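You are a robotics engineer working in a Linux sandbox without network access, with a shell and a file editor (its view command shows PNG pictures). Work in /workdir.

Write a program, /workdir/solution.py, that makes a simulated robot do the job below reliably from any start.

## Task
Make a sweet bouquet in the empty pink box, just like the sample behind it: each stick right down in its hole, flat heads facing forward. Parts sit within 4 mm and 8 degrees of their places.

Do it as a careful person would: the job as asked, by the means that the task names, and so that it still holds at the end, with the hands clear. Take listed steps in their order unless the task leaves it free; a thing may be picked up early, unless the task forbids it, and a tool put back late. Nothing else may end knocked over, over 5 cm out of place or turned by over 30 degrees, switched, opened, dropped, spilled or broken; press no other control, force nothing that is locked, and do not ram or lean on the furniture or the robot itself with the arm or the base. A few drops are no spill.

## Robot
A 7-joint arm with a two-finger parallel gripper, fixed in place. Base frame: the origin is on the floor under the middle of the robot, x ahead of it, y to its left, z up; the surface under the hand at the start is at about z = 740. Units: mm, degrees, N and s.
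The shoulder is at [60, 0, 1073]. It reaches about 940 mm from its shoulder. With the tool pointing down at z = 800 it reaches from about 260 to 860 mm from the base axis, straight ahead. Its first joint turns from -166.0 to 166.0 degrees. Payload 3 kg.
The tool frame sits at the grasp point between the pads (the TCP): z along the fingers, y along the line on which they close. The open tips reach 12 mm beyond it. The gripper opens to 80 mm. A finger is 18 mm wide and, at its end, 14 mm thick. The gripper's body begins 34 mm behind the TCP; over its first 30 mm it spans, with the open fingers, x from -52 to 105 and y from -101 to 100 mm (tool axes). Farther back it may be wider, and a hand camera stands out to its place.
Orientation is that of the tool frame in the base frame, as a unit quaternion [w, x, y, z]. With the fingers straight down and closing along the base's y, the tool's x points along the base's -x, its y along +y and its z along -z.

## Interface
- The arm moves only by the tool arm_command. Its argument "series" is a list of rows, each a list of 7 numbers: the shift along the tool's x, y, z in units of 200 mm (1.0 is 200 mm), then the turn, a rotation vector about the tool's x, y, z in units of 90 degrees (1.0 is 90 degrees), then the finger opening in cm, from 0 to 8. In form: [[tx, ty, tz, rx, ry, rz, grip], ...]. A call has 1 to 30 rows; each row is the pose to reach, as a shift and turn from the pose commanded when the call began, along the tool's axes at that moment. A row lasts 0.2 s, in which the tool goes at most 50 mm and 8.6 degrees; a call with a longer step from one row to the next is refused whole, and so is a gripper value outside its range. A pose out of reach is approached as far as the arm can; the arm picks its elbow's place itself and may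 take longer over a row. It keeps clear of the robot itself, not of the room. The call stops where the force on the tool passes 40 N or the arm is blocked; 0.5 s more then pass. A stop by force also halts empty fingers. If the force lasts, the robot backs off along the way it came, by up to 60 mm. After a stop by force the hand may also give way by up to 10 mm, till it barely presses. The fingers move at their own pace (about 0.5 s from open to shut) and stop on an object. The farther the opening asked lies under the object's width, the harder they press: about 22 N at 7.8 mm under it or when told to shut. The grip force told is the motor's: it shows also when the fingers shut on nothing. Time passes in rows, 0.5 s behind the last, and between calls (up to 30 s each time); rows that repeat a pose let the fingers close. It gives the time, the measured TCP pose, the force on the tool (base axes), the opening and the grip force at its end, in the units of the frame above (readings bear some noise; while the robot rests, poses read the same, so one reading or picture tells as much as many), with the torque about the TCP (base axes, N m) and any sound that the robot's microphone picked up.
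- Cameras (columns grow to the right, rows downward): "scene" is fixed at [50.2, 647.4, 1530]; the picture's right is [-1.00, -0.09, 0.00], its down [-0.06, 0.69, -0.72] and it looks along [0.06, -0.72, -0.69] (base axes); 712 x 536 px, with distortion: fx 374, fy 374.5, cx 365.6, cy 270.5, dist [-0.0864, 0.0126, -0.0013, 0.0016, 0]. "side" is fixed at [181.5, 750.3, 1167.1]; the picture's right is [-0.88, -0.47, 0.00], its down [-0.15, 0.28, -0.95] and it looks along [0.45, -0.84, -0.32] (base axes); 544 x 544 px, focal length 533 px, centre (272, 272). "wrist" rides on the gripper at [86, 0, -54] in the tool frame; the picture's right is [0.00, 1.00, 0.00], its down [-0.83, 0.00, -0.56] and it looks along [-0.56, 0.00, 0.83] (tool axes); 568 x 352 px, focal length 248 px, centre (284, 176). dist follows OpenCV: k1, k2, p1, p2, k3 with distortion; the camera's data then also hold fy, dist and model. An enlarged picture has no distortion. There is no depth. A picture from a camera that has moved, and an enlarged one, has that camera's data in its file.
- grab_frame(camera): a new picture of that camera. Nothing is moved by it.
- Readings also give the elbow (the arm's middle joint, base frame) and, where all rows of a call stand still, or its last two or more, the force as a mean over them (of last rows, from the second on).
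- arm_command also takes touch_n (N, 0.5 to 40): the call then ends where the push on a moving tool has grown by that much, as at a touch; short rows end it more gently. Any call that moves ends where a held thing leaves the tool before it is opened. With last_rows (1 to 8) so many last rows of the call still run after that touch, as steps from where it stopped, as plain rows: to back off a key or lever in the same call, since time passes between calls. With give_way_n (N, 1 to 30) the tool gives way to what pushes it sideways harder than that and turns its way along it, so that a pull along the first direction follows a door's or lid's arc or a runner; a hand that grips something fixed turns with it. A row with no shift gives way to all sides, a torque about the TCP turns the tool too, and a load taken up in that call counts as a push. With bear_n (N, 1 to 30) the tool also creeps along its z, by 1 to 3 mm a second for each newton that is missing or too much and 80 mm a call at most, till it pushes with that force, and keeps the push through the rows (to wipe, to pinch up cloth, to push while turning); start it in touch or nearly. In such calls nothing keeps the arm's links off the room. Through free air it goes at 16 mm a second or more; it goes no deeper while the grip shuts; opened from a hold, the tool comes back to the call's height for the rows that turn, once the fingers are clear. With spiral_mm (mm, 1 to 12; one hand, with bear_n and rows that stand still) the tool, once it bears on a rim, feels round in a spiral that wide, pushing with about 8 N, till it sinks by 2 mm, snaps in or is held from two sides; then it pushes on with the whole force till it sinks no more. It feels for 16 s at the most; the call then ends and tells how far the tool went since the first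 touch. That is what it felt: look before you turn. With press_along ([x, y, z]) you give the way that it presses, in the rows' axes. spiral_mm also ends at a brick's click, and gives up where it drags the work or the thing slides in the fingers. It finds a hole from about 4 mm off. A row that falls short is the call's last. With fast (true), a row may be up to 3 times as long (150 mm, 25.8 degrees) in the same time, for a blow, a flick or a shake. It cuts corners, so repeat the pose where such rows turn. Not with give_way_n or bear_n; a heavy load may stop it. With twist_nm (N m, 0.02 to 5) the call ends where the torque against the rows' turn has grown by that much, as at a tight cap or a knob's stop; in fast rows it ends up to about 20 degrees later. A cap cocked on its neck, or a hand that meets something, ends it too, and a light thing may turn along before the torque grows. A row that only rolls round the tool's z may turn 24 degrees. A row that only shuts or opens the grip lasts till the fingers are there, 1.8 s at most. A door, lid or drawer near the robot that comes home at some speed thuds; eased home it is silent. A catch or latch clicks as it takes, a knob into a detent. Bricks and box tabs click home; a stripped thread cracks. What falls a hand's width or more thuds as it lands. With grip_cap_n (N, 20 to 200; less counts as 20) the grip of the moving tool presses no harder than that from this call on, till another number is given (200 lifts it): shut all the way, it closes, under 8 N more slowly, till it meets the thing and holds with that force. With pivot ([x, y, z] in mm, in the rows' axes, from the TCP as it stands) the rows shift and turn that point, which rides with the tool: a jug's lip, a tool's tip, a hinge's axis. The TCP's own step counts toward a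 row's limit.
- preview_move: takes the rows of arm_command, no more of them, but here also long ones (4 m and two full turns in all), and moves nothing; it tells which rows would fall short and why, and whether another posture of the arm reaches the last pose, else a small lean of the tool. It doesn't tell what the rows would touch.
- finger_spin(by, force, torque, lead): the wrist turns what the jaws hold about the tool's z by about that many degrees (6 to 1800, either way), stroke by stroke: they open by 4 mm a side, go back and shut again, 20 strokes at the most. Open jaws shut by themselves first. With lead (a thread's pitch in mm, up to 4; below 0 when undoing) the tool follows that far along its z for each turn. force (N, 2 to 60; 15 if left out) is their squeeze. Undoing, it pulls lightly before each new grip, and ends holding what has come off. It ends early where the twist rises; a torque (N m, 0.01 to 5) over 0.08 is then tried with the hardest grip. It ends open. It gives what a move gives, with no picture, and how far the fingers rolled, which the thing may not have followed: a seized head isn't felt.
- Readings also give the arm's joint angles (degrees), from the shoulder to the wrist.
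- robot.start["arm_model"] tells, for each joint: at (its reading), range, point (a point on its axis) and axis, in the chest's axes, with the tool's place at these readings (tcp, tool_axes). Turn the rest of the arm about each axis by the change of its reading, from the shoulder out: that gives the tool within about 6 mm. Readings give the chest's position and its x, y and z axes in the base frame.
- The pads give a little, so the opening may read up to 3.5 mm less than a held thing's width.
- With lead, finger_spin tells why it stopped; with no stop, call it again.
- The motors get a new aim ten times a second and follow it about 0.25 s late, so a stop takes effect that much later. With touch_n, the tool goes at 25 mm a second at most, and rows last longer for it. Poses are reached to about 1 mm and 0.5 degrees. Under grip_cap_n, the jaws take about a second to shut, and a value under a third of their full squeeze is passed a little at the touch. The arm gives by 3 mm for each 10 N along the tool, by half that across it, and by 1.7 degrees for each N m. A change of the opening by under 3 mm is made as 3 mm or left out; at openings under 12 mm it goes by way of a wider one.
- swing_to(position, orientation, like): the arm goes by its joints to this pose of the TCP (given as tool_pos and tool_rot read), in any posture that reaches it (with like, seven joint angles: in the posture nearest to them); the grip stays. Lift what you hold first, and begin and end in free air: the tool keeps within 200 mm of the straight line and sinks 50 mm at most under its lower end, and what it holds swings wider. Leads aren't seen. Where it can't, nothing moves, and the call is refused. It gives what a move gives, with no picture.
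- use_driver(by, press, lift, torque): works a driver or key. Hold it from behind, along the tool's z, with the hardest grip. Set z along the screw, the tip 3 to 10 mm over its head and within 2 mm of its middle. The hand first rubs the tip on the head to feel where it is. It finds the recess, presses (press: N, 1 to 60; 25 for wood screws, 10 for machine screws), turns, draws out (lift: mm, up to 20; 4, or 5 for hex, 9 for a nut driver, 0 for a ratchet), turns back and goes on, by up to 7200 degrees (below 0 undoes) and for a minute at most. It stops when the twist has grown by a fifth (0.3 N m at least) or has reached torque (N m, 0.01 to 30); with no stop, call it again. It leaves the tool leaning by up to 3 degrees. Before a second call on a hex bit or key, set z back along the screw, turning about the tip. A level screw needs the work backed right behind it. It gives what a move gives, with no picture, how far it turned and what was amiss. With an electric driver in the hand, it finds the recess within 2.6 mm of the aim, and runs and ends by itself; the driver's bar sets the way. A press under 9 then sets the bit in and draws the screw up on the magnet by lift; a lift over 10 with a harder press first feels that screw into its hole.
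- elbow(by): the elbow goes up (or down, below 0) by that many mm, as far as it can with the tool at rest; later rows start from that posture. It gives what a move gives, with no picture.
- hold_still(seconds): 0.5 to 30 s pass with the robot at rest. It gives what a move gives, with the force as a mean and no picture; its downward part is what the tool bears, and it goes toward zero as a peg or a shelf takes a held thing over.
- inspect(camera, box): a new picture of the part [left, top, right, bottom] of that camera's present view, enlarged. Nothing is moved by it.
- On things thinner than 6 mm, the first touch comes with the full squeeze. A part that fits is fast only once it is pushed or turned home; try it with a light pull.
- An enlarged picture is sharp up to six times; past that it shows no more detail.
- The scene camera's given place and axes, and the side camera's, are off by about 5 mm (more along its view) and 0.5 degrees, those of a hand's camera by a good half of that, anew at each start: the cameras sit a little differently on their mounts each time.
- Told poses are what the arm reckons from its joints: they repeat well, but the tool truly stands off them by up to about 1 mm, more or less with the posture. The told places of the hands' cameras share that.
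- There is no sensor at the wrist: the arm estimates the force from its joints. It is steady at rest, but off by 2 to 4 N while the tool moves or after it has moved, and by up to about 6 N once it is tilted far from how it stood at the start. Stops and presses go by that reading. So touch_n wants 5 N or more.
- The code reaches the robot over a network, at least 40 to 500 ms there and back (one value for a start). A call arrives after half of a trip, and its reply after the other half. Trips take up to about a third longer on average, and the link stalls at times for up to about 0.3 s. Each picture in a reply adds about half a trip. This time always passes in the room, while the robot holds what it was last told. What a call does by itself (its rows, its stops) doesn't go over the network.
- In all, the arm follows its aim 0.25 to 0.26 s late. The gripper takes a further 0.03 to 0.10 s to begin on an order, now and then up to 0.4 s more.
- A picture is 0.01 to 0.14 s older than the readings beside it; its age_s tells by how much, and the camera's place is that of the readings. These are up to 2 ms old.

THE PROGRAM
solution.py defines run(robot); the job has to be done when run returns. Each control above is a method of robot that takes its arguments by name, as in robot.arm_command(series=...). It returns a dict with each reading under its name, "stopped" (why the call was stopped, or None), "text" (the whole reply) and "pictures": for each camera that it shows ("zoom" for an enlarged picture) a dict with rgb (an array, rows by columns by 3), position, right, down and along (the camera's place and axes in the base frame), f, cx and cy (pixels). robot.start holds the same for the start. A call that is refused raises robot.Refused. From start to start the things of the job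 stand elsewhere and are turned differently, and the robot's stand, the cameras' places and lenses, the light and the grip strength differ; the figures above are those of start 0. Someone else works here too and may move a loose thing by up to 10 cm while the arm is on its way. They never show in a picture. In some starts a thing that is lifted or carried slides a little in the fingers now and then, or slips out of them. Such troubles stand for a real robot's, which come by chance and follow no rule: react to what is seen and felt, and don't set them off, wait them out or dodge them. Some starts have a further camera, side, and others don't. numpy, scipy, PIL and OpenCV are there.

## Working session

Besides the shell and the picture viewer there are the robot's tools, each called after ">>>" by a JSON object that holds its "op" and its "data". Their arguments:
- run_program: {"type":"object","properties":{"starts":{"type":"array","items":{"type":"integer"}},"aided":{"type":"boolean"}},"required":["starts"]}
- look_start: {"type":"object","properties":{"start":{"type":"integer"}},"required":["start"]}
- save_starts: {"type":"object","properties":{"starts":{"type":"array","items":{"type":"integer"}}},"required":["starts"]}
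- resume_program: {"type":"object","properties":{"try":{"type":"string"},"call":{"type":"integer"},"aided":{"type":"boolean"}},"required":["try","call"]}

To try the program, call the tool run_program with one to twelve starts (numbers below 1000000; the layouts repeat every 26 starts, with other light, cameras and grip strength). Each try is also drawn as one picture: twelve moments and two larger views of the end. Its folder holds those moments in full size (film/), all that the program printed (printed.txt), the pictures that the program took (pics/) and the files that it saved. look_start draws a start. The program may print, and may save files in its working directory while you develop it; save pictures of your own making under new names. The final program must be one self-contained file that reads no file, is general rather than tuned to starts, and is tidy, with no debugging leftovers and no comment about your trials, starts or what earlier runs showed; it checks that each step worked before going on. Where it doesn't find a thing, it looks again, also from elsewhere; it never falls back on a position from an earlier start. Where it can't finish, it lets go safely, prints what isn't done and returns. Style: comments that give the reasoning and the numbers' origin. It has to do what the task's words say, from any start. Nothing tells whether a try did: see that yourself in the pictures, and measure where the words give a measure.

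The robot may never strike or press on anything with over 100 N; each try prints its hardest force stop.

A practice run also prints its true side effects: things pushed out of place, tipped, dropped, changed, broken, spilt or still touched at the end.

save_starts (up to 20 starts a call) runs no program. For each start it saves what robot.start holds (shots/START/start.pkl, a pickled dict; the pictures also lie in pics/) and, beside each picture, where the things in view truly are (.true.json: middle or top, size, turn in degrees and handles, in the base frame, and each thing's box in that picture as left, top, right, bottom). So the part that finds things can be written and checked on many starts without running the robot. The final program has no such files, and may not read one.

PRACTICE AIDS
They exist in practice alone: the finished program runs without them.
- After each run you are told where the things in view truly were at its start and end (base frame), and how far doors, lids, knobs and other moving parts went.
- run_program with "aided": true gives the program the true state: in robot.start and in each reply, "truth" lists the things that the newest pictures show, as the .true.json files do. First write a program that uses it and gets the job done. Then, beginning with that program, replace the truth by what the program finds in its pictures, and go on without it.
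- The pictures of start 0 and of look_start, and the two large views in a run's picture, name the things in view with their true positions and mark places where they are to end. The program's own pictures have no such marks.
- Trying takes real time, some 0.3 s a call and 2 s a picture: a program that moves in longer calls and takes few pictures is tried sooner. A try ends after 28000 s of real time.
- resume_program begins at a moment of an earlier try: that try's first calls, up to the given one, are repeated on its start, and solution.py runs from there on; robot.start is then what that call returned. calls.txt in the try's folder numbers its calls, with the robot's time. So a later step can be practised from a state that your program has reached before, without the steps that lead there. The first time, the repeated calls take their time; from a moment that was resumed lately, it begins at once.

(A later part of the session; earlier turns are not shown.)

```bash
cd /workdir && cat src/f_sweets.py src/g_room.py
```

```text
# ---------------------------------------------------------------- finding the sweets

def blind_spots(view, sweet, others, holders):
    """Where a view tells nothing of a sweet: what lies before it, and what looks like it."""
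    blind = view.hidden.copy()
    middle = sweet.pose[:3, 3]
    for other in others:
        nearer = np.linalg.norm(other.pose[:3, 3] - view.eye) < np.linalg.norm(middle - view.eye)
        if other is not sweet and (nearer or alike(other.colour, sweet.colour)):
            fill_hull(blind, view.project(carry(other.pose, other.kind.head)))
    for holder in holders:
        if holder.may_hide(middle, view.eye):
            fill_hull(blind, view.project(holder.corners()))
        elif sweet.colour == "pink":
            blind |= stripes(view, holder)
        if sweet.shade() == "ribbon" and holder.shade == "dark":
            block = np.zeros_like(blind)
            fill_hull(block, view.project(holder.corners()))
            blind |= block > widened(view.mask("pink"), 3 * view.scale(middle))
    return cv2.dilate(blind, disc(2))


def stripes(view, holder):
    """The pink sides of a bouquet box in a view."""
    block, top = np.zeros((2,) + view.hidden.shape, np.uint8)
    if holder.shade == "white":
        fill_hull(block, view.project(holder.corners()))
        fill_hull(top, view.project(holder.corners()[4:]))
    return np.uint8(block > top)


def colour_share(sweet, views, blinds=None):
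    """The share of the head that shows its colour, and how many views' worth of it is seen."""
    points = carry(sweet.pose, 0.75 * sweet.kind.head)
    hits = seen = 0
    for view, blind in zip(views, blinds or [view.hidden for view in views]):
        if view.frames(sweet.pose[:3, 3], 20):
            pixels = view.project(points)
            clear = view.sample(blind, pixels, outside=1) < 0.5
            seen += clear.mean()
            hits += (clear * view.sample(view.patch(sweet.shade(), view.scale(sweet.pose[:3, 3])), pixels)).mean()
    return hits / max(seen, 0.01), seen


def colour_around(sweet, views, blinds):
    """The share of a head's surroundings that has its colour too, as on a cloth."""
    hits = seen = 0
    for view, blind in zip(views, blinds):
        inner, outer = blind.copy(), np.zeros_like(blind)
        fill_hull(inner, view.project(carry(sweet.pose, 1.3 * sweet.kind.head)))
        fill_hull(outer, view.project(carry(sweet.pose, 2 * sweet.kind.head)))
        hits, seen = hits + view.mask(sweet.colour)[outer > inner].sum(), seen + (outer > inner).sum()
    return hits / max(seen, 1)


def head_outline(view, sweet):
    """Points of the head that make its outline in a view, and the outward normals there."""
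    hulls = []
    for part in sweet.kind.parts:
        pixels = view.project(carry(sweet.pose, part))
        order = cv2.convexHull(pixels.astype(np.float32), returnPoints=False)[:, 0]
        order = np.append(order, order[0])
        sides = np.diff(pixels[order], axis=0)
        hulls.append((part[order], pixels[order[1:]], unit(sides[:, ::-1] * [1, -1]), sides))
    found = []
    for points, _, normals, sides in hulls:
        lengths = np.r_[0, np.cumsum(np.linalg.norm(sides, axis=1))]
        along = np.linspace(0, lengths[-1], 80 // (len(hulls) + 1), endpoint=False)
        points = np.stack([np.interp(along, lengths, column) for column in points.T], 1)
        normals = normals[np.clip(np.searchsorted(lengths, along, "right") - 1, 0, len(normals) - 1)]
        beyond = view.project(carry(sweet.pose, points)) + 2 * normals
        outer = np.all([((beyond[:, None] - ends) * out).sum(-1).max(1) > 0 for _, ends, out, _ in hulls], 0)
        found.append((points[outer], normals[outer]))
    return [np.vstack(column) for column in zip(*found)]


def last_of(profiles, offsets):
    """Where profiles best fit a step from one down to nothing, and whether they do."""
    sums = np.cumsum(profiles - 0.5, axis=1)
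    last = sums.argmax(1)
    return offsets[last] + (offsets[1] - offsets[0]) / 2, (sums.max(1) > 0.4) & (sums.max(1) > sums[:, -1] + 0.4)


def head_edges(view, sweet, blind, reach):
    """The sharpest steps of colour near the head's outline that have none of its colour just
    beyond them. The colour itself may end up to 3 mm sooner, where the rim is glossy."""
    points, normals = head_outline(view, sweet)
    pixels = view.project(carry(sweet.pose, points))
    scale = view.scale(sweet.pose[:3, 3])
    band = int(2 * max(3 * scale, 2))
    own, offsets = view.across(view.patch(sweet.shade(), scale), pixels, normals, reach * scale + 1 + band / 2)
    steps = np.linalg.norm(slope(view.across(view.log, pixels, normals, offsets[-1])[0]), axis=-1)
    sums = np.cumsum(own, axis=1) / band
    within, beyond = sums[:, band:-band] - sums[:, :-2 * band], sums[:, 2 * band:] - sums[:, band:-band]
    scores = np.sqrt(steps[:, band:-band]) * (0.3 + np.minimum(within, 0.4)) * np.minimum(1.2 - beyond, 1)
    shift, strength = peaks(scores, offsets[band:-band])
    found = pixels + shift[:, None] * normals
    clear = view.sample(blind, pixels, outside=1) < 0.5
    good = clear & (strength > 0.07) & (view.sample(blind, found, outside=1) < 0.5)
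    return points[good], found[good], normals[good], clear.sum()


def stick_edges(view, sweet, blind, reach):
    """Points on the stick's middle line: between two edges that face each other at the
    stick's width. The last is the tip, with its normal along the stick, if that is seen."""
    kind = sweet.kind
    end = kind.reach - (HOLE_DEPTH + 4 if sweet.holder else -reach - 5)
    heights = -np.arange(kind.neck + 3, max(end, kind.neck + 4), 1.0)
    places = carry(sweet.pose, heights[:, None] * EZ)
    pixels, scale = view.project(places), view.scale(places)
    along = view.project(places - sweet.pose[:3, 2]) - pixels
    normals = unit(along[:, ::-1] * [1, -1])
    blue, offsets = view.across(view.log[..., 2], pixels, normals, (reach + 4) * scale.max())
    rise = slope(ndimage.uniform_filter1d(blue, 3, axis=0))
    rows, columns = np.indices(rise.shape)
    half = 2 * np.maximum(0.9 * STICK_RADIUS * scale, 1.3)[:, None]
    left, right = (ndimage.map_coordinates(rise, [rows, columns + side * half], order=1) for side in (-1, 1))
    paired = (np.abs(left - right) - np.abs(left + right)) * (np.abs(offsets) < reach * scale[:, None] + 1)
    shift, strength = peaks(ndimage.uniform_filter1d(paired, 5, axis=0), offsets)
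    cover = blind.copy()
    fill_hull(cover, view.project(carry(sweet.pose, 1.1 * kind.head)))
    clear = (view.sample(cover, pixels, outside=1) < 0.5) & (np.linalg.norm(along, axis=1) > 0.3 * scale)
    body = clear & (heights > 3 - kind.reach) & (rows[:, 0] % 3 == 0)
    good = body & (strength > 0.02)
    found = [heights[good, None] * EZ, (pixels + shift[:, None] * normals)[good], normals[good]]
    near = heights < reach + 8 - kind.reach
    if not sweet.holder and good.sum() >= 3 and clear[near].all():
        line = paired[near][:, np.abs(offsets - np.median(shift[good][-6:])) < 1.1].max(1)
        (height,), (sure,) = last_of(np.clip(line / np.median(strength[good][-6:]), 0, 1)[None], heights[near])
        if sure:
            tip = kind.tip, view.project(carry(sweet.pose, height * EZ)), unit(along[-1])
            found = [np.vstack([column] + 4 * [row]) for column, row in zip(found, tip)]
    return (*found, body.sum())


def fit_sweet(sweet, views, blinds, anchor, leeway, reaches=(6, 4, 2.5, 2)):
    """Fits a sweet to its outlines. It is expected within `leeway` (three in mm, three in
    degrees) of its present pose, along and about the axes of the frame `anchor`. Gives the
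    shares of the head's outline and of the stick that are found where they should be."""
    start, x = inverse(anchor) @ sweet.pose, np.zeros(7)
    leeway = np.r_[leeway, 0.5]         # the last: by how many pixels a colour may spread
    near = list(zip(views, blinds))

    def placed(x):
        return anchor @ pose(turn(x[3:6]), x[:3]) @ start

    def misses(x, found, spread):
        place = placed(x)
        return np.concatenate([[]] + [
            (((view.project(carry(place, points)) - pixels) * normals).sum(1) + spread) / view.scale(place[:3, 3])
            for (view, _), (points, pixels, normals, _) in zip(near, found)])

    for reach in reaches:
        heads = [head_edges(view, sweet, blind, reach) for view, blind in near]
        sticks = [stick_edges(view, sweet, blind, reach) for view, blind in near]

        def cost(x):
            """Outlines share their faults, so each point counts as if it were good to 2 mm."""
            off = np.r_[misses(x, heads, x[6]), misses(x, sticks, 0)] / (reach / 4)
            return np.r_[np.sign(off) * np.sqrt(np.log1p(off ** 2)) * reach / 8, x / leeway]

        x = least_squares(cost, x, max_nfev=15).x
        sweet.pose = placed(x)
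    return [(np.abs(misses(x, found, spread)) < 1.3).sum() / max(sum(edges[3] for edges in found), 1)
            for found, spread in ((heads, x[6]), (sticks, 0))]


def stick_in_hand(view, load):
    """The grip that lays a held stick on the grey line that a view shows against wood, up to
    that line's end, and how many mm of line speak for it. A sweet turns in the pads by some
    6 degrees about their line of closing, and by 2 otherwise."""
    kind, across = load.sweet.kind, load.taken[:3, :2]
    units = lattice(span(-3, 3, 0.06), span(-3, 3, 0.06))
    spread = np.linalg.cholesky(across.T @ np.diag([2, 6, 2]) ** 2 @ across)
    grips = pose(turn(units @ spread.T @ across.T)) @ load.taken
    prior = view.tool @ load.taken
    ray = unit(carry(prior, kind.tip) - view.eye) @ prior[:3, :3]
    line = span(-kind.neck - 4, -kind.reach, 2)[:, None] * EZ
    # seen aslant, a stick ends in the rim of its chamfered tip
    places = carry(view.tool @ grips, np.r_[line, line[-1:] + TIP_RADIUS * ray[2] * unit(ray * (1, 1, 0))])
    pixels = view.project(places)
    steps, pixels, scale = np.diff(pixels, axis=1), (pixels[:, 1:] + pixels[:, :-1]) / 2, view.scale(places[:, 1:])
    aside = unit(steps.sum(1, keepdims=True))[..., ::-1] * (1, -1) * (STICK_RADIUS * scale)[..., None]
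    grey = -view.tone[..., 0] - view.tone[..., 1]       # 0.5 on a stick, 0.15 at most on wood
    sides = [view.sample(grey, pixels + 0.5 * side * aside) - view.sample(grey, pixels + 1.8 * side * aside) for side in (-1, 1)]
    blind = widened(view.fingers, 4)
    fill_hull(blind, view.project(carry(prior, 1.15 * kind.head)))
    lengths = np.linalg.norm(steps, axis=-1) / scale * (1 - view.sample(blind, pixels, outside=1))
    evidence = ((np.clip(np.minimum(*sides) / 0.3, 0, 1) - 0.35) * lengths).sum(1)
    best = np.argmax(evidence - (units ** 2).sum(1) / 2)
    return grips[best], evidence[best]


def search_sample(sample, views, top, box):
    """The sample's sweets hide its top, so it is found by them: as the pose near the box
    that has the most heads over its holes, at the height of whichever kind. A head is a
    patch of its own size; a larger patch of that colour counts for nothing."""
    step, half, border = 5.0, 700.0, 28
    maps = []
    for kind in KINDS:
        cells = level_grid(box.pose[:3, 3], half, step, top + kind.reach - HOLE_DEPTH)
        shares = [hits / (seen + 1) for hits, seen in (plan_view(views, [colour], cells) for colour in kind.colours)]
        maps.append(np.max([ndimage.gaussian_filter(share, 1.2) - ndimage.gaussian_filter(share, 7)
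                            for share in shares], 0).astype(np.float32))
    inner, best = len(cells) - 2 * border, (0, None)
    for yaw in range(0, 360, 4):
        sample.pose, score = pose(turn(yaw * EZ)), 0
        for hole in range(len(sample.holes)):
            index = [border + np.rint(sample.seat(hole, kind)[:2, 3] / step).astype(int) for kind in KINDS]
            score = score + np.max([image[y:y + inner, x:x + inner] for image, (x, y) in zip(maps, index)], 0)
        if score.max() > best[0]:
            row, column = np.unravel_index(score.argmax(), score.shape)
            best = (score.max(), shifted(sample.pose, (*cells[border + row, border + column, :2], top)))
    sample.pose = best[1] if best[0] > 3 else None      # a clear head counts about 0.5


def stray_heads(views, known, holders, table):
    """Places where several views agree on a patch of colour that no known thing explains.
    Gives colours and places, the surest first."""
    found = []
    for colour in COLOURS:
        patches = []
        for view in views:
            explained = view.hidden.copy()
            for sweet in known:
                if alike(sweet.colour, colour):
                    fill_hull(explained, view.project(carry(sweet.pose, 1.25 * sweet.kind.head)))
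            for holder in holders * (colour == "pink"):
                explained |= cv2.dilate(stripes(view, holder), disc(2))
            scale = view.f / (view.eye[2] - table.z)
            patch = np.uint8(view.patch(colour, scale) > explained)
            patches.append(cv2.morphologyEx(patch, cv2.MORPH_OPEN, disc(3 * scale)))
        cores = [cv2.GaussianBlur(patch.astype(np.float32), (0, 0), 7 * view.f / (view.eye[2] - table.z))
                 for patch, view in zip(patches, views)]
        for patch, view in zip(patches, views):
            rays = view.rays(cv2.connectedComponentsWithStats(patch)[3][1:])
            for ray in rays[rays[:, 2] < -0.4]:
                places = view.eye + ((table.z + np.arange(4, 190, 2) - view.eye[2]) / ray[2])[:, None] * ray
                votes, seen = np.sum([(other.sample(core, other.project(places)), other.shows(other.project(places)))
                                      for other, core in zip(views, cores)], 0)
                room = np.min([table.inside(places), table.pillar_distance(places) + 10,
                               REACH - np.linalg.norm(places[:, :2], axis=1)]
                              + [holder.distance(places) - 2 for holder in holders], 0)
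                score = (votes - 0.2 * seen) * (room > 0)
                if score.max() > 0.7:       # two clear views give about 1.2
                    found.append((score.max(), colour, places[score.argmax()]))
    return [entry[1:] for entry in sorted(found, key=lambda entry: -entry[0])]


def stick_directions(kind, middle, views, holders, table):
    """The ways from a head's middle along which the views show a thin white line, and which
    do not lead through the table or a block's side: the best three, 10 degrees apart or more."""
    azimuth, slant = np.radians(lattice(np.arange(0, 360, 3), np.arange(-84, 45, 4))).T
    ways = np.c_[np.cos(slant) * np.cos(azimuth), np.cos(slant) * np.sin(azimuth), np.sin(slant)]
    points = middle + ways[:, None] * np.linspace(kind.neck + 6, kind.reach - 3, 12)[:, None]
    possible = points[:, -1, 2] > table.z - 5
    for holder in holders:
        possible &= (holder.distance(points).min(1) > -4) | (ways[:, 2] < -0.7)
    ways, points, hits, seen = ways[possible], points[possible], 0, 0
    for view in views:
        if view.frames(middle, 30):
            scale = view.scale(middle)
            lines = cv2.morphologyEx(-view.tone[..., 1], cv2.MORPH_TOPHAT, disc(4 * scale + 1))
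            lines = cv2.GaussianBlur(np.clip(lines * 5, 0, 1) * (1 - view.any_of(COLOURS)), (0, 0), 1.5 * scale)
            blind = view.hidden.copy()
            for holder in holders:
                if holder.may_hide(middle, view.eye):
                    fill_hull(blind, view.project(holder.corners()))
            pixels = view.project(points)
            shown = view.sample(widened(blind, 2 * scale), pixels, outside=1) < 0.5
            hits, seen = hits + shown * view.sample(lines, pixels), seen + shown
    score, found = np.sqrt(hits / (seen + 0.5) + np.zeros(points.shape[:2])).sum(1), []
    while len(found) < 3 and score.max(initial=0) > 0:
        found.append(ways[score.argmax()])
        score[angle_between(ways, found[-1]) < 10] = 0
    return found


# ---------------------------------------------------------------- keeping clear

FAR = 25.0          # more room than this counts for nothing
NEED = 2.0          # room at the work: about 1 mm each for the arm and for what it has seen
FINGER_POINTS, PALM_POINTS = box_points(FINGER, 99), box_points(PALM, 45)
LAST_LINK = np.array([0, 0, -1.0]) * np.array([[140], [175], [210], [245]])


class Obstacles:
    """What the arm has to keep clear of. Rooms are in mm, for stacks of poses. Fingertips
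    may come 2 mm nearer to a level top than to anything else, since its height is known
    best; the rest of the hand stays 3 mm farther off, the arm's links by their thickness."""

    def __init__(self, model, table, holders, sweets):
        self.model, self.table, self.holders = model, table, holders
        rims = [carry(holder.pose, holder.outline(4)[0]) for holder in holders]
        self.balls = np.vstack([[0, 0, 0, 0]] + [sweet.body() for sweet in sweets]
                               + [np.c_[rim, np.zeros(len(rim))] for rim in rims])
        self.tree = cKDTree(self.balls[:, :3])

    def to_solids(self, points):
        """Distance from the table, the walls, the pillars and the blocks."""
        room = np.minimum(points[..., 2] - self.table.z, self.table.distance(points))
        for holder in self.holders:
            near = np.abs(points - holder.pose[:3, 3]).max(-1) < 240
            near &= points[..., 2] < holder.pose[2, 3] + 4 * FAR
            room[near] = np.minimum(room[near], holder.distance(points[near]))
        return room

    def to_balls(self, points, limit=FAR):
        distance, index = self.tree.query(points, distance_upper_bound=limit + STICK_RADIUS)
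        return np.minimum(distance - self.balls[index % len(self.balls), 3], limit)

    def to_all(self, points, limit=FAR):
        return np.minimum(self.to_solids(points), self.to_balls(points, limit))

    def hand_room(self, tools, openings):
        openings = np.broadcast_to(openings, len(tools))
        finger = FINGER_POINTS + openings[:, None, None] / 2 * EY
        fingers = carry(tools, np.concatenate([finger, finger * (1, -1, 1)], 1))
        room = np.minimum(self.to_solids(fingers).min(1) + 2, self.to_solids(carry(tools, PALM_POINTS)).min(1) - 3)
        return np.minimum(room, hand_to_balls(tools, openings, self.balls))

    def arm_room(self, tools):
        """The links as balls; -1 also where the pose is within 4 degrees of a joint's limit."""
        q, slack = self.model.posture(tools)
        _, points, axes = self.model.forward(q)
        elbow, wrist = points[:, 3], points[:, 5]
        links = np.stack([wrist + 45 * axes[:, 5], wrist - 45 * axes[:, 5]]
                         + [wrist + s * (elbow - wrist) for s in (0.25, 0.5, 0.75, 1)], 1)
        room = np.minimum(self.to_all(links, 80 + FAR).min(1) - 80,
                          self.to_all(carry(tools, LAST_LINK), 56 + FAR).min(1) - 56)
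        return np.where(slack > 4, room, -1), q

    def sweet_room(self, kind, places):
        return (self.to_all(carry(places, kind.body[:, :3])) - kind.body[:, 3]).min(1)

    def in_sight(self, target, eyes):
        """Whether the lines from a target to the eyes are free, but for the first 35 mm."""
        lines = target + unit(eyes - target)[:, None] * np.arange(35, 260, 8)[:, None]
        return self.to_all(lines).min(1) > 6


def hand_to_balls(tools, openings, balls):
    room = np.full(len(tools), FAR)
    low, high = tools[:, :3, 3].min(0) - 200, tools[:, :3, 3].max(0) + 200
    balls = balls[((balls[:, :3] > low) & (balls[:, :3] < high)).all(1)]
    local = carry(inverse(tools), balls[:, :3])
    which, ball = np.nonzero(((local > PALM[:, 0].min(0) - FAR) & (local < (106 + FAR, 105 + FAR, 12 + FAR))).all(-1))
    local = local[which, ball]
    from_pad = np.c_[local[:, 0], np.abs(local[:, 1]) - openings[which] / 2, local[:, 2]]
    for points, boxes, margin in ((from_pad, FINGER, 0), (local, PALM, 3)):
        for box in boxes:
            distance = box_distance(np.abs(points - box.mean(0)) - (box[1] - box[0]) / 2)
            np.minimum.at(room, which, distance - balls[ball, 3] - margin)
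    return room


class Load:
    """A sweet in the hand: its pose in the tool frame, now and as it was taken."""

    def __init__(self, sweet, grip, width):
        self.sweet, self.grip, self.taken, self.width = sweet, grip, grip, width
        self.unsure = False     # it has not gone into a hole, so it may not lie as it seems to


def stations_above(tool):
    """A pose and poses higher up, also nearer to the base and more upright, as reach and
    walls may ask for."""
    inward = -unit(tool[:3, 3] * (1, 1, 0))
    lean, _ = lean_and_yaw(tool[:3, :3])
    found = [tool]
    for height, (way, share) in itertools.product((930, 1000, 1080, 1150), ((0, 0), (70, 0.3), (180, 0.7))):
        if height > tool[2, 3] - way / 3:
            place = (*(tool[:3, 3] + way * inward)[:2], max(height, tool[2, 3]))
            found.append(pose(turn(-share * lean) @ tool[:3, :3], place))
    return np.array(found)


def find_way(arm, obstacles, start, goal, opening, load=None):
    """The shortest clear way from pose to pose, over a station above each end. Gives the
    poses to go to, one after the other, or None."""
    def rooms(tools):
        room, q = obstacles.arm_room(tools)
        room = np.minimum(room, obstacles.hand_room(tools, opening))
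        if load:
            room = np.minimum(room, obstacles.sweet_room(load.sweet.kind, tools @ load.grip))
        return room, q

    ends = np.array([start, goal])
    at_ends = np.minimum(rooms(ends)[0] - 1, NEED)

    def clear(tools):
        """The room asked for grows to 12 mm away from the ends, where the arm goes faster."""
        room, q = rooms(tools)
        moved = np.linalg.norm(carry(tools, 100 * np.eye(3))[:, None] - carry(ends, 100 * np.eye(3)), axis=-1).max(-1)
        return room >= np.minimum((at_ends + 0.12 * moved).min(1), 12), q

    checked = {}

    def leg_clear(a, b):
        key = a.tobytes() + b.tobytes()
        if key not in checked:
            good, q = clear(arm.path(a, b, step=10, degrees=3.5))
            checked[key] = good.all() and np.abs(np.diff(q, axis=0)).max() < 25
        return checked[key]

    def length(way):
        return sum(np.linalg.norm((b - a)[:3, 3]) + 30 * np.any(a != b) for a, b in zip(way, way[1:]))

    outs, ins = ([tools[0], *tools[1:][clear(tools[1:])[0]]] if len(tools) > 1 else tools
                 for tools in map(stations_above, ends))
    for way in sorted(([start, a, b, goal] for a in outs for b in ins), key=length):
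        legs = [(a, b) for a, b in zip(way, way[1:]) if np.any(a != b)]
        if all(leg_clear(*leg) for leg in legs[:1] + legs[:0:-1]):
            return [b for _, b in legs]
    return None


def backdrops(obstacles, tool, load):
    """Poses near the given one and turned like it, from which the camera sees the held stick
    against bare wood; the nearest first."""
    table, kind = obstacles.table, load.sweet.kind
    shifts = lattice(span(-200, 200, 40), span(-200, 200, 40), (0, 60, 120))
    shifts = shifts[np.argsort(np.linalg.norm(shifts, axis=1))]
    points = carry(tool @ load.grip, np.outer((0.6, 0.8, 1, 1.15), kind.tip))
    lines = points + span(0, 600, 10)[:, None, None] * unit(points - (tool @ MOUNT)[:3, 3]) + shifts[:, None, None]
    room = np.min([obstacles.to_balls(lines) - 8, table.distance(lines), table.inside(lines)]
                  + [holder.distance(lines) - 8 for holder in obstacles.holders if holder.shade == "white"], 0)
    ended = lines[..., 2] < table.z
    tools = shifted(tool, shifts[((room > 0) | ended).all((1, 2)) & ended[:, -1].all(1)])
    if not len(tools):
        return tools
    room = np.min([obstacles.hand_room(tools, load.width), obstacles.arm_room(tools)[0],
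                   obstacles.sweet_room(kind, tools @ load.grip)], 0)
    return tools[room > 12]


def view_poses(arm, obstacles, target, distance, wanted):
    """Tool poses from which the camera looks at a target, as nearly as can be from the
    wanted direction; the best first. The target lies 6 degrees off the picture's middle,
    away from the fingers."""
    aside = unit(np.cross(wanted, (0.3, 0.9, 0.1)))
    offs = [(0, 0)] + list(itertools.product((14, 28, 42), range(0, 360, 45)))
    ways = np.array([turn(about * wanted) @ turn(off * aside) @ wanted for off, about in offs])
    ways = ways[ways[:, 2] > 0.55]
    rolls = pose(turn(np.arange(0, 360, 20)[:, None] * EZ) @ turn(-6 * EX))
    tools = (frame_of(-ways, (0.3, 0.9, 0), target + distance * ways)[:, None] @ rolls @ inverse(MOUNT)).reshape(-1, 4, 4)
    cost = np.repeat(angle_between(ways, wanted) + 25 * ~obstacles.in_sight(target, target + distance * ways), len(rolls))
    lean = angle_between(tools[:, :3, 2], -EZ)
    room, q = obstacles.arm_room(tools)
    cost += 0.5 * np.maximum(lean - 30, 0) + 0.06 * np.abs(q - arm.joints()).max(1)
    if arm.load:
        room = np.minimum(room, obstacles.sweet_room(arm.load.sweet.kind, tools @ arm.load.grip))
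    good = (lean < 55) & (np.minimum(room, obstacles.hand_room(tools, arm.span())) > 15)
    return tools[good][np.argsort(cost[good])]
```

```bash
cd /workdir && cat src/h_scene.py
```

```text
# ---------------------------------------------------------------- what is known of the scene

class Scene:
    """The table and the things on it, as the pictures have shown them so far."""

    def __init__(self, model):
        self.model, self.table = model, None
        self.box, self.sample, self.stands = bouquet_box("box"), bouquet_box("sample"), []
        self.sweets = []        # those of the kit, wherever they are
        self.pattern = []       # those of the sample

    def holders(self):
        found = [holder for holder in (self.box, *self.stands, self.sample) if holder.pose is not None]
        return found + [plinth(self.sample)] if self.sample.pose is not None else found

    def obstacles(self, without=(), also=()):
        sweets = [sweet for sweet in (*self.sweets, *self.pattern, *also) if sweet not in without]
        return Obstacles(self.model, self.table, self.holders(), sweets)

    def free_holes(self, holder):
        taken = {sweet.hole for sweet in self.sweets + self.pattern if sweet.holder is holder}
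        return [hole for hole in range(len(holder.holes)) if hole not in taken]

    def wanted(self, hole):
        """The sample's sweet in a hole."""
        return next((sweet for sweet in self.pattern if sweet.hole == hole), None)

    def placed(self, sweet):
        return sweet.holder is self.box and str(sweet) == str(self.wanted(sweet.hole))

    def unfilled(self):
        filled = {sweet.hole for sweet in self.sweets if self.placed(sweet)}
        return sorted(sweet.hole for sweet in self.pattern if sweet.hole not in filled)

    def kit(self):
        """The sweets that may be moved: those of the sample's sorts that are not in place yet."""
        sorts = {str(self.wanted(hole)) for hole in self.unfilled()}
        return [sweet for sweet in self.sweets if str(sweet) in sorts and not self.placed(sweet)]

    def refit_holder(self, holder, views, reaches=(4, 2, 1.5), **options):
        """Fits a block anew, with the sweets in it. It is left as it was if it does not fit
        (False) or is not in view (None)."""
        before = holder.pose
        share = fit_holder(holder, views, reaches, self.free_holes(holder), **options)
        if share is None or share < 0.25:
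            holder.pose = before
            return None if share is None else False
        for sweet in self.sweets:
            if sweet.holder is holder:
                sweet.pose = holder.pose @ inverse(before) @ sweet.pose
        return True

    def find_box(self, views):
        """Other white patches (the card, the sample) have no holes: the box's are 0.2 to 0.5 darker."""
        places = [snap_to_holes(self.box, place, views)
                  for place in search_holder(self.box, views, self.table.z + self.box.size[2])]
        contrasts = [np.percentile(hole_contrast(self.box, place, views), 70) for place in places]
        self.box.pose = places[int(np.argmax(contrasts))] if max(contrasts, default=0) > 0.1 else None
        if self.box.pose is not None and not self.refit_holder(self.box, views, (8, 4, 2)):
            self.box.pose = None

    def find_stands(self, views):
        """A stand is nearly square, so only the fit of its rims tells which way it lies."""
        for place in search_holder(stand(), views, self.table.z + stand().size[2]):
            if self.table.inside(place[:3, 3]) > 50 and all(other.distance(place[:3, 3]) > 50 for other in self.holders()):
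                blocks = stand(), stand()
                for block, yaw in zip(blocks, (0, 90)):
                    block.pose = snap_to_holes(block, place @ pose(turn(yaw * EZ)), views)
                shares = [fit_holder(block, views, (4, 2, 1.5)) or 0 for block in blocks]
                if max(shares) > 0.25:
                    self.stands.append(blocks[int(np.argmax(shares))])

    def blind(self, view, sweet):
        return blind_spots(view, sweet, self.sweets + self.pattern, self.holders())

    def clear_views(self, sweet, views):
        """The views that show the most of a sweet, eight at the most, and their blind spots."""
        rated = []
        for view in views:
            if view.frames(sweet.pose[:3, 3], 10):
                blind = self.blind(view, sweet)
                rated.append((colour_share(sweet, [view], [blind])[1] * view.scale(sweet.pose[:3, 3]), view, blind))
        rated = sorted(rated, key=lambda entry: -entry[0])[:8]
        return [entry[1] for entry in rated], [entry[2] for entry in rated]

    def lying_flat(self, sweet):
        """The pose near a sweet's in which it lies flat on the table or a block, if there is one."""
        middle, up = sweet.pose[:3, 3], sweet.pose[:3, 2]
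        levels = [self.table.z] + [holder.pose[2, 3] for holder in self.holders()]
        gaps = np.array(levels) + sweet.kind.half[1] - middle[2]
        gap = gaps[np.abs(gaps).argmin()]
        if abs(gap) < 3 and sweet.kind is BALL:
            return shifted(sweet.pose, gap * EZ)
        if abs(gap) < 3 and abs(up[2]) < 0.04 and abs(sweet.pose[2, 1]) > 0.96:
            return frame_of(up * (1, 1, 0), sweet.pose[2, 1] * EZ, middle + gap * EZ)
        return None

    def refit(self, sweet, views, blinds, loosely=False):
        """Fits a sweet within what its support leaves free. Gives how well it fits, from 0
        to 1 (true ones score over 0.3), or None if too little of it is in view. For a sweet
        that is known, a third of its colour will do, as glare may take the rest."""
        def coloured():
            return min(1, colour_share(sweet, views, blinds)[0] * (1 if loosely else 3))

        if colour_share(sweet, views, blinds)[1] < 0.4:
            return None
        if sweet.holder:        # a stick is loose in its hole by 2 degrees, about the hole's middle
            anchor = sweet.holder.pose @ sweet.holder.holes[sweet.hole] @ pose(pos=-HOLE_DEPTH / 2 * EZ)
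            spin = 20 if len(views) > 1 else 3      # one view hardly shows how a face is turned
            return fit_sweet(sweet, views, blinds, anchor, (0.7, 0.7, 1, 1.5, 1.5, spin))[0] * coloured()
        leeway = (10, 10, 10, 15, 15, 15) if loosely else (4, 4, 1, 1.5, 1.5, 5)
        outline, stick = fit_sweet(sweet, views, blinds, pose(pos=sweet.pose[:3, 3]), leeway)
        flat = self.lying_flat(sweet)
        if flat is not None:
            sweet.pose, tilt = flat, 2 if sweet.kind is BALL else 0.2
            fit_sweet(sweet, views, blinds, pose(pos=flat[:3, 3]), (4, 4, 0.1, tilt, tilt, 5), (2.5, 2))
        return outline * coloured() * min(1, 0.3 + stick)

    def rate(self, sweet, views):
        """Fits a sweet that is only supposed so far, from other beginnings too if need be."""
        views, blinds = self.clear_views(sweet, views)
        slides = [] if sweet.holder else [pose(pos=side * sweet.kind.half[2] / 2 * EZ) for side in (-1, 1)]
        spins = [] if sweet.kind is BALL else [pose(turn(angle * EZ)) for angle in (-50, 50, 90)]
        best = (0, sweet.pose)
        for place in sweet.pose @ np.array([np.eye(4), *slides, *spins]):
            sweet.pose = place
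            if best[0] < 0.45 and colour_share(sweet, views, blinds)[0] > 0.3:
                quality = self.refit(sweet, views, blinds, loosely=True) or 0
                best = max(best, (quality, sweet.pose), key=lambda entry: entry[0])
        sweet.pose = best[1]
        return best[0] and best[0] * (1 - colour_around(sweet, views, blinds)) ** 2

    def admit(self, supposed, views, into, least=0.25):
        """Takes up the supposed sweets that fit and have their place to themselves, best
        first; a stick in a hole is likelier than a loose one."""
        def crowded(sweet):
            return any(np.linalg.norm((sweet.pose - other.pose)[:3, 3]) < (22 if alike(sweet.colour, other.colour) else 10)
                       or sweet.holder and (sweet.holder, sweet.hole) == (other.holder, other.hole)
                       for other in self.sweets + self.pattern)

        supposed = [sweet for sweet in supposed if not crowded(sweet)]
        for sweet in supposed:
            sweet.quality = self.rate(sweet, views)
        for sweet in sorted(supposed, key=lambda sweet: -sweet.quality - 0.15 * bool(sweet.holder)):
            if sweet.quality > least and not crowded(sweet):
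                into.append(sweet)

    def read_holes(self, holder, views, into):
        """Supposes each sort in each free hole. Sweets that are known hide others, so it
        is done till nothing more turns up."""
        count = -1
        while count < len(into):
            count = len(into)
            supposed = [Sweet(kind, colour, holder.seat(hole, kind), holder, hole)
                        for hole in self.free_holes(holder) for kind, colour in SORTS]
            self.admit([sweet for sweet in supposed if colour_share(sweet, views)[0] > 0.2], views, into)

    def bearers(self, colour, middle, views):
        """The sweets that a head of this colour at this place may belong to."""
        supposed = []
        for kind in [kind for kind in KINDS if colour in kind.colours]:
            supposed += [Sweet(kind, colour, frame_of(-way, EZ, middle))
                         for way in stick_directions(kind, middle, views, self.holders(), self.table)]
            supposed += [Sweet(kind, colour, holder.seat(hole, kind), holder, hole)
                         for holder in (self.box, *self.stands) for hole in self.free_holes(holder)
                         if np.linalg.norm(holder.seat(hole, kind)[:3, 3] - middle) < 10]
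        return supposed

    def find_strays(self, views):
        heads = []
        for colour, middle in stray_heads(views, self.sweets + self.pattern, self.holders(), self.table):
            if all(other != colour or np.linalg.norm(middle - place) > 15 for other, place in heads):
                heads.append((colour, middle))
        self.admit([sweet for head in heads for sweet in self.bearers(*head, views)], views, self.sweets)

    def review(self, sweet, views):
        """Decides anew, with close views, what a loose head belongs to, if to a sweet at all."""
        self.sweets.remove(sweet)
        count = len(self.sweets)
        self.admit([sweet] + self.bearers(sweet.colour, sweet.pose[:3, 3], views), views, self.sweets,
                   0.25 if sweet.kind is BOW else 0.35)
        del self.sweets[count + 1:]
        for found in self.sweets[count:]:
            found.seen_close = True

    def find_sweets(self, views):
        """Keeps the known sweets that are still in their places and looks for the others."""
        for sweet in list(self.sweets):
            quality = self.refit(sweet, *self.clear_views(sweet, views))
            if quality is not None and quality < 0.2:
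                self.sweets.remove(sweet)
        for _ in range(2):
            for holder in (self.box, *self.stands):
                self.read_holes(holder, views, self.sweets)
            self.find_strays(views)

    def lacking(self, load=None):
        """The sorts of the sample of which the kit has shown too few."""
        held = [load.sweet] if load else []
        wanted, found = (Counter(map(str, sweets)) for sweets in (self.pattern, self.sweets + held))
        return list(wanted - found)


class Unfinished(Exception):
    """The job cannot be carried on."""


class Surprise(Exception):
    """Something is not as the scene has it, near a place or else at the work in hand."""

    def __init__(self, message, place=None):
        super().__init__(message)
        self.place = place


class Surveyor:
    """Takes the camera about and keeps the scene up to date."""

    def __init__(self, robot):
        self.robot, self.arm, self.camera = robot, Arm(robot), Camera(robot.start["pictures"]["wrist"])
        self.scene = Scene(self.arm.model)

    def picture(self, target=None, width=None):
        """The wrist camera's whole view, or so many mm of it round a target."""
        camera, arm = self.camera, self.arm
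        if width is None:
            picture = self.robot.grab_frame(camera="wrist")["pictures"]["wrist"]
        else:
            local = carry(inverse(arm.measured() @ MOUNT), target)
            half = camera.size / 2 * np.clip(width * camera.f / local[2] / camera.size[0], 1 / 6, 1)
            middle = np.clip(camera.centre + camera.f * local[:2] / local[2], half, camera.size - half)
            box = np.rint(np.r_[middle - half, middle + half]).astype(int).tolist()
            picture = self.robot.inspect(camera="wrist", box=box)["pictures"]["zoom"]
        return View(picture, camera, arm.width(), arm.load)

    def travel(self, goal, obstacles):
        """Goes to a pose by a clear way; False if there is none."""
        way = find_way(self.arm, obstacles, self.arm.aim, goal, self.arm.span(), self.arm.load)
        for station in way or []:
            if not self.arm.move(station):
                if self.arm.reading["stopped"]:
                    raise Surprise(f"the arm was stopped on its way ({self.arm.reading['stopped']})", self.arm.aim[:3, 3])
                return False
        return way is not None

    def look(self, target, distance, direction=EZ, width=None):
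        """A list with one view of the target, or with none if the camera cannot get there."""
        obstacles = self.scene.obstacles()
        for tool in view_poses(self.arm, obstacles, target, distance, unit(direction))[:12:3]:
            if self.travel(tool, obstacles):
                return [self.picture(target, width)]
        return []

    def look_round(self, target, distance, width, count, first=0, slant=30):
        """Views of a target from evenly spread sides."""
        bearings = heading(-target) + first + (np.arange(count) - (count - 1) / 2) * 360 / max(count, 3)
        return [view for bearing in bearings
                for view in self.look(target, distance, turn(bearing * EZ) @ turn(slant * EY) @ EZ, width)]

    def close_views(self, sweet, first=0):
        return self.look_round(carry(sweet.pose, sweet.kind.tip / 3), 250, 300, 2, first, 25)

    def first_look(self):
        """Nothing is known of the room yet but that the way back toward the base is free. From
        there, three views of 98 degrees each, 50 apart, show the table and its walls."""
        views = [View(self.robot.start["pictures"]["wrist"], self.camera, self.arm.width())]
        outward = self.arm.aim[:3, 3] * (1, 1, 0)
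        place = 330 * unit(outward) + (TABLE_Z + 380) * EZ
        self.arm.move(pose(self.arm.aim[:3, :3], place))
        for aside in (-50, 0, 50):
            self.arm.move(pose(turn((heading(outward) + aside) * EZ) @ DOWN, place))
            views.append(self.picture())
        self.scene.table = Table(views, TABLE_Z)
        if not self.scene.table.found:
            raise Unfinished("the table was not found")
        return views

    def tour(self, attempt):
        """Views from above of the table round the box, every 190 mm; each attempt has its
        own places and goes farther. From 430 mm the hand passes over all that is not yet known."""
        table, box = self.scene.table, self.scene.box
        middle = 650 * unit(self.arm.aim[:3, 3] * (1, 1, 0)) if box.pose is None else box.pose[:3, 3] * (1, 1, 0)
        steps = 190 * (np.arange(-4, 5) + 0.5 * (attempt % 2))
        around = lattice(steps + 63 * (attempt // 2), steps, [0]) @ table.axes.T
        targets = middle + around[np.linalg.norm(around, axis=1) < 450 + 100 * attempt] + table.z * EZ
        radius = np.linalg.norm(targets[:, :2], axis=1)
        wanted = (radius > 420) & (radius < 950) & (table.inside(targets) > 60) & (table.pillar_distance(targets) > -80)
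        targets, views = list(targets[wanted]), []
        while targets:
            target = targets.pop(int(np.argmin(np.linalg.norm(targets - self.arm.aim[:3, 3], axis=1))))
            views += self.look(target, 430)
        return views

    def calibrate(self, views):
        """The box's holes, seen from all sides, tell how the camera really sits."""
        box = self.scene.box
        close = self.look_round(box.pose[:3, 3], 290, 340, 4)
        if self.scene.refit_holder(box, views + close, (8, 4, 4, 2, 1.5, 1.5), calibrate=True):
            self.scene.table.z = box.pose[2, 3] - box.size[2]
        return close

    def read_sample(self, views):
        scene, sample = self.scene, self.scene.sample
        search_sample(sample, views, scene.table.z + PLINTH_HEIGHT + sample.size[2], scene.box)
        if sample.pose is None:
            return []
        middle, close = carry(sample.pose, 50 * EZ), []
        for aside in (-25, 25):
            close += self.look(middle, 330, sample.pose[:3, :3] @ turn(aside * EY) @ (0, -0.6, 1), 420)
        scene.pattern.clear()
        scene.refit_holder(sample, views + close, (8, 4, 2))
        scene.read_holes(sample, views + close, scene.pattern)
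        return close

    def survey(self, near=None):
        """Finds all that the job needs, looking again from elsewhere for what is lacking.
        Where a place is given, it looks there first."""
        scene = self.scene
        first = scene.table is None
        views = self.first_look() if first else []
        for attempt in range(0 if near is None else -1, 4):
            if first and scene.box.pose is None:
                scene.find_box(views)
            views += self.tour(attempt) if attempt >= 0 else self.look_round(near * (1, 1, 0) + scene.table.z * EZ, 430, None, 3, slant=18)
            if first:
                scene.table = Table(views, scene.table.z)
            for holder in (scene.box, *scene.stands):
                if holder.pose is not None and scene.refit_holder(holder, views, (6, 3, 1.5), known=not first) is False:
                    holder.pose = None
            scene.stands = [block for block in scene.stands if block.pose is not None]
            scene.sweets = [sweet for sweet in scene.sweets if not sweet.holder or sweet.holder.pose is not None]
            if scene.box.pose is None:
                scene.find_box(views)
            if scene.box.pose is None:
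                continue
            if not self.camera.calibrated:
                views += self.calibrate(views)
                self.camera.calibrated = True
                scene.table = Table(views, scene.table.z)
            scene.find_stands(views)
            if first and (attempt or scene.free_holes(scene.sample)):
                views += self.read_sample(views)
            scene.table.set_pillars(scene.holders(), scene.sweets)
            scene.find_sweets(views)
            for sweet in [sweet for sweet in scene.sweets if not sweet.holder and not sweet.seen_close]:
                views += self.close_views(sweet, 90 * attempt)
                scene.review(sweet, views)
            if scene.lacking(self.arm.load):
                scene.find_sweets(views)
            scene.table.set_pillars(scene.holders(), scene.sweets)
            if not scene.lacking(self.arm.load) and not (first and scene.free_holes(scene.sample)):
                return views
        if scene.box.pose is None or not scene.pattern:
            raise Unfinished("the empty box or the sample was not found")
        return views
```

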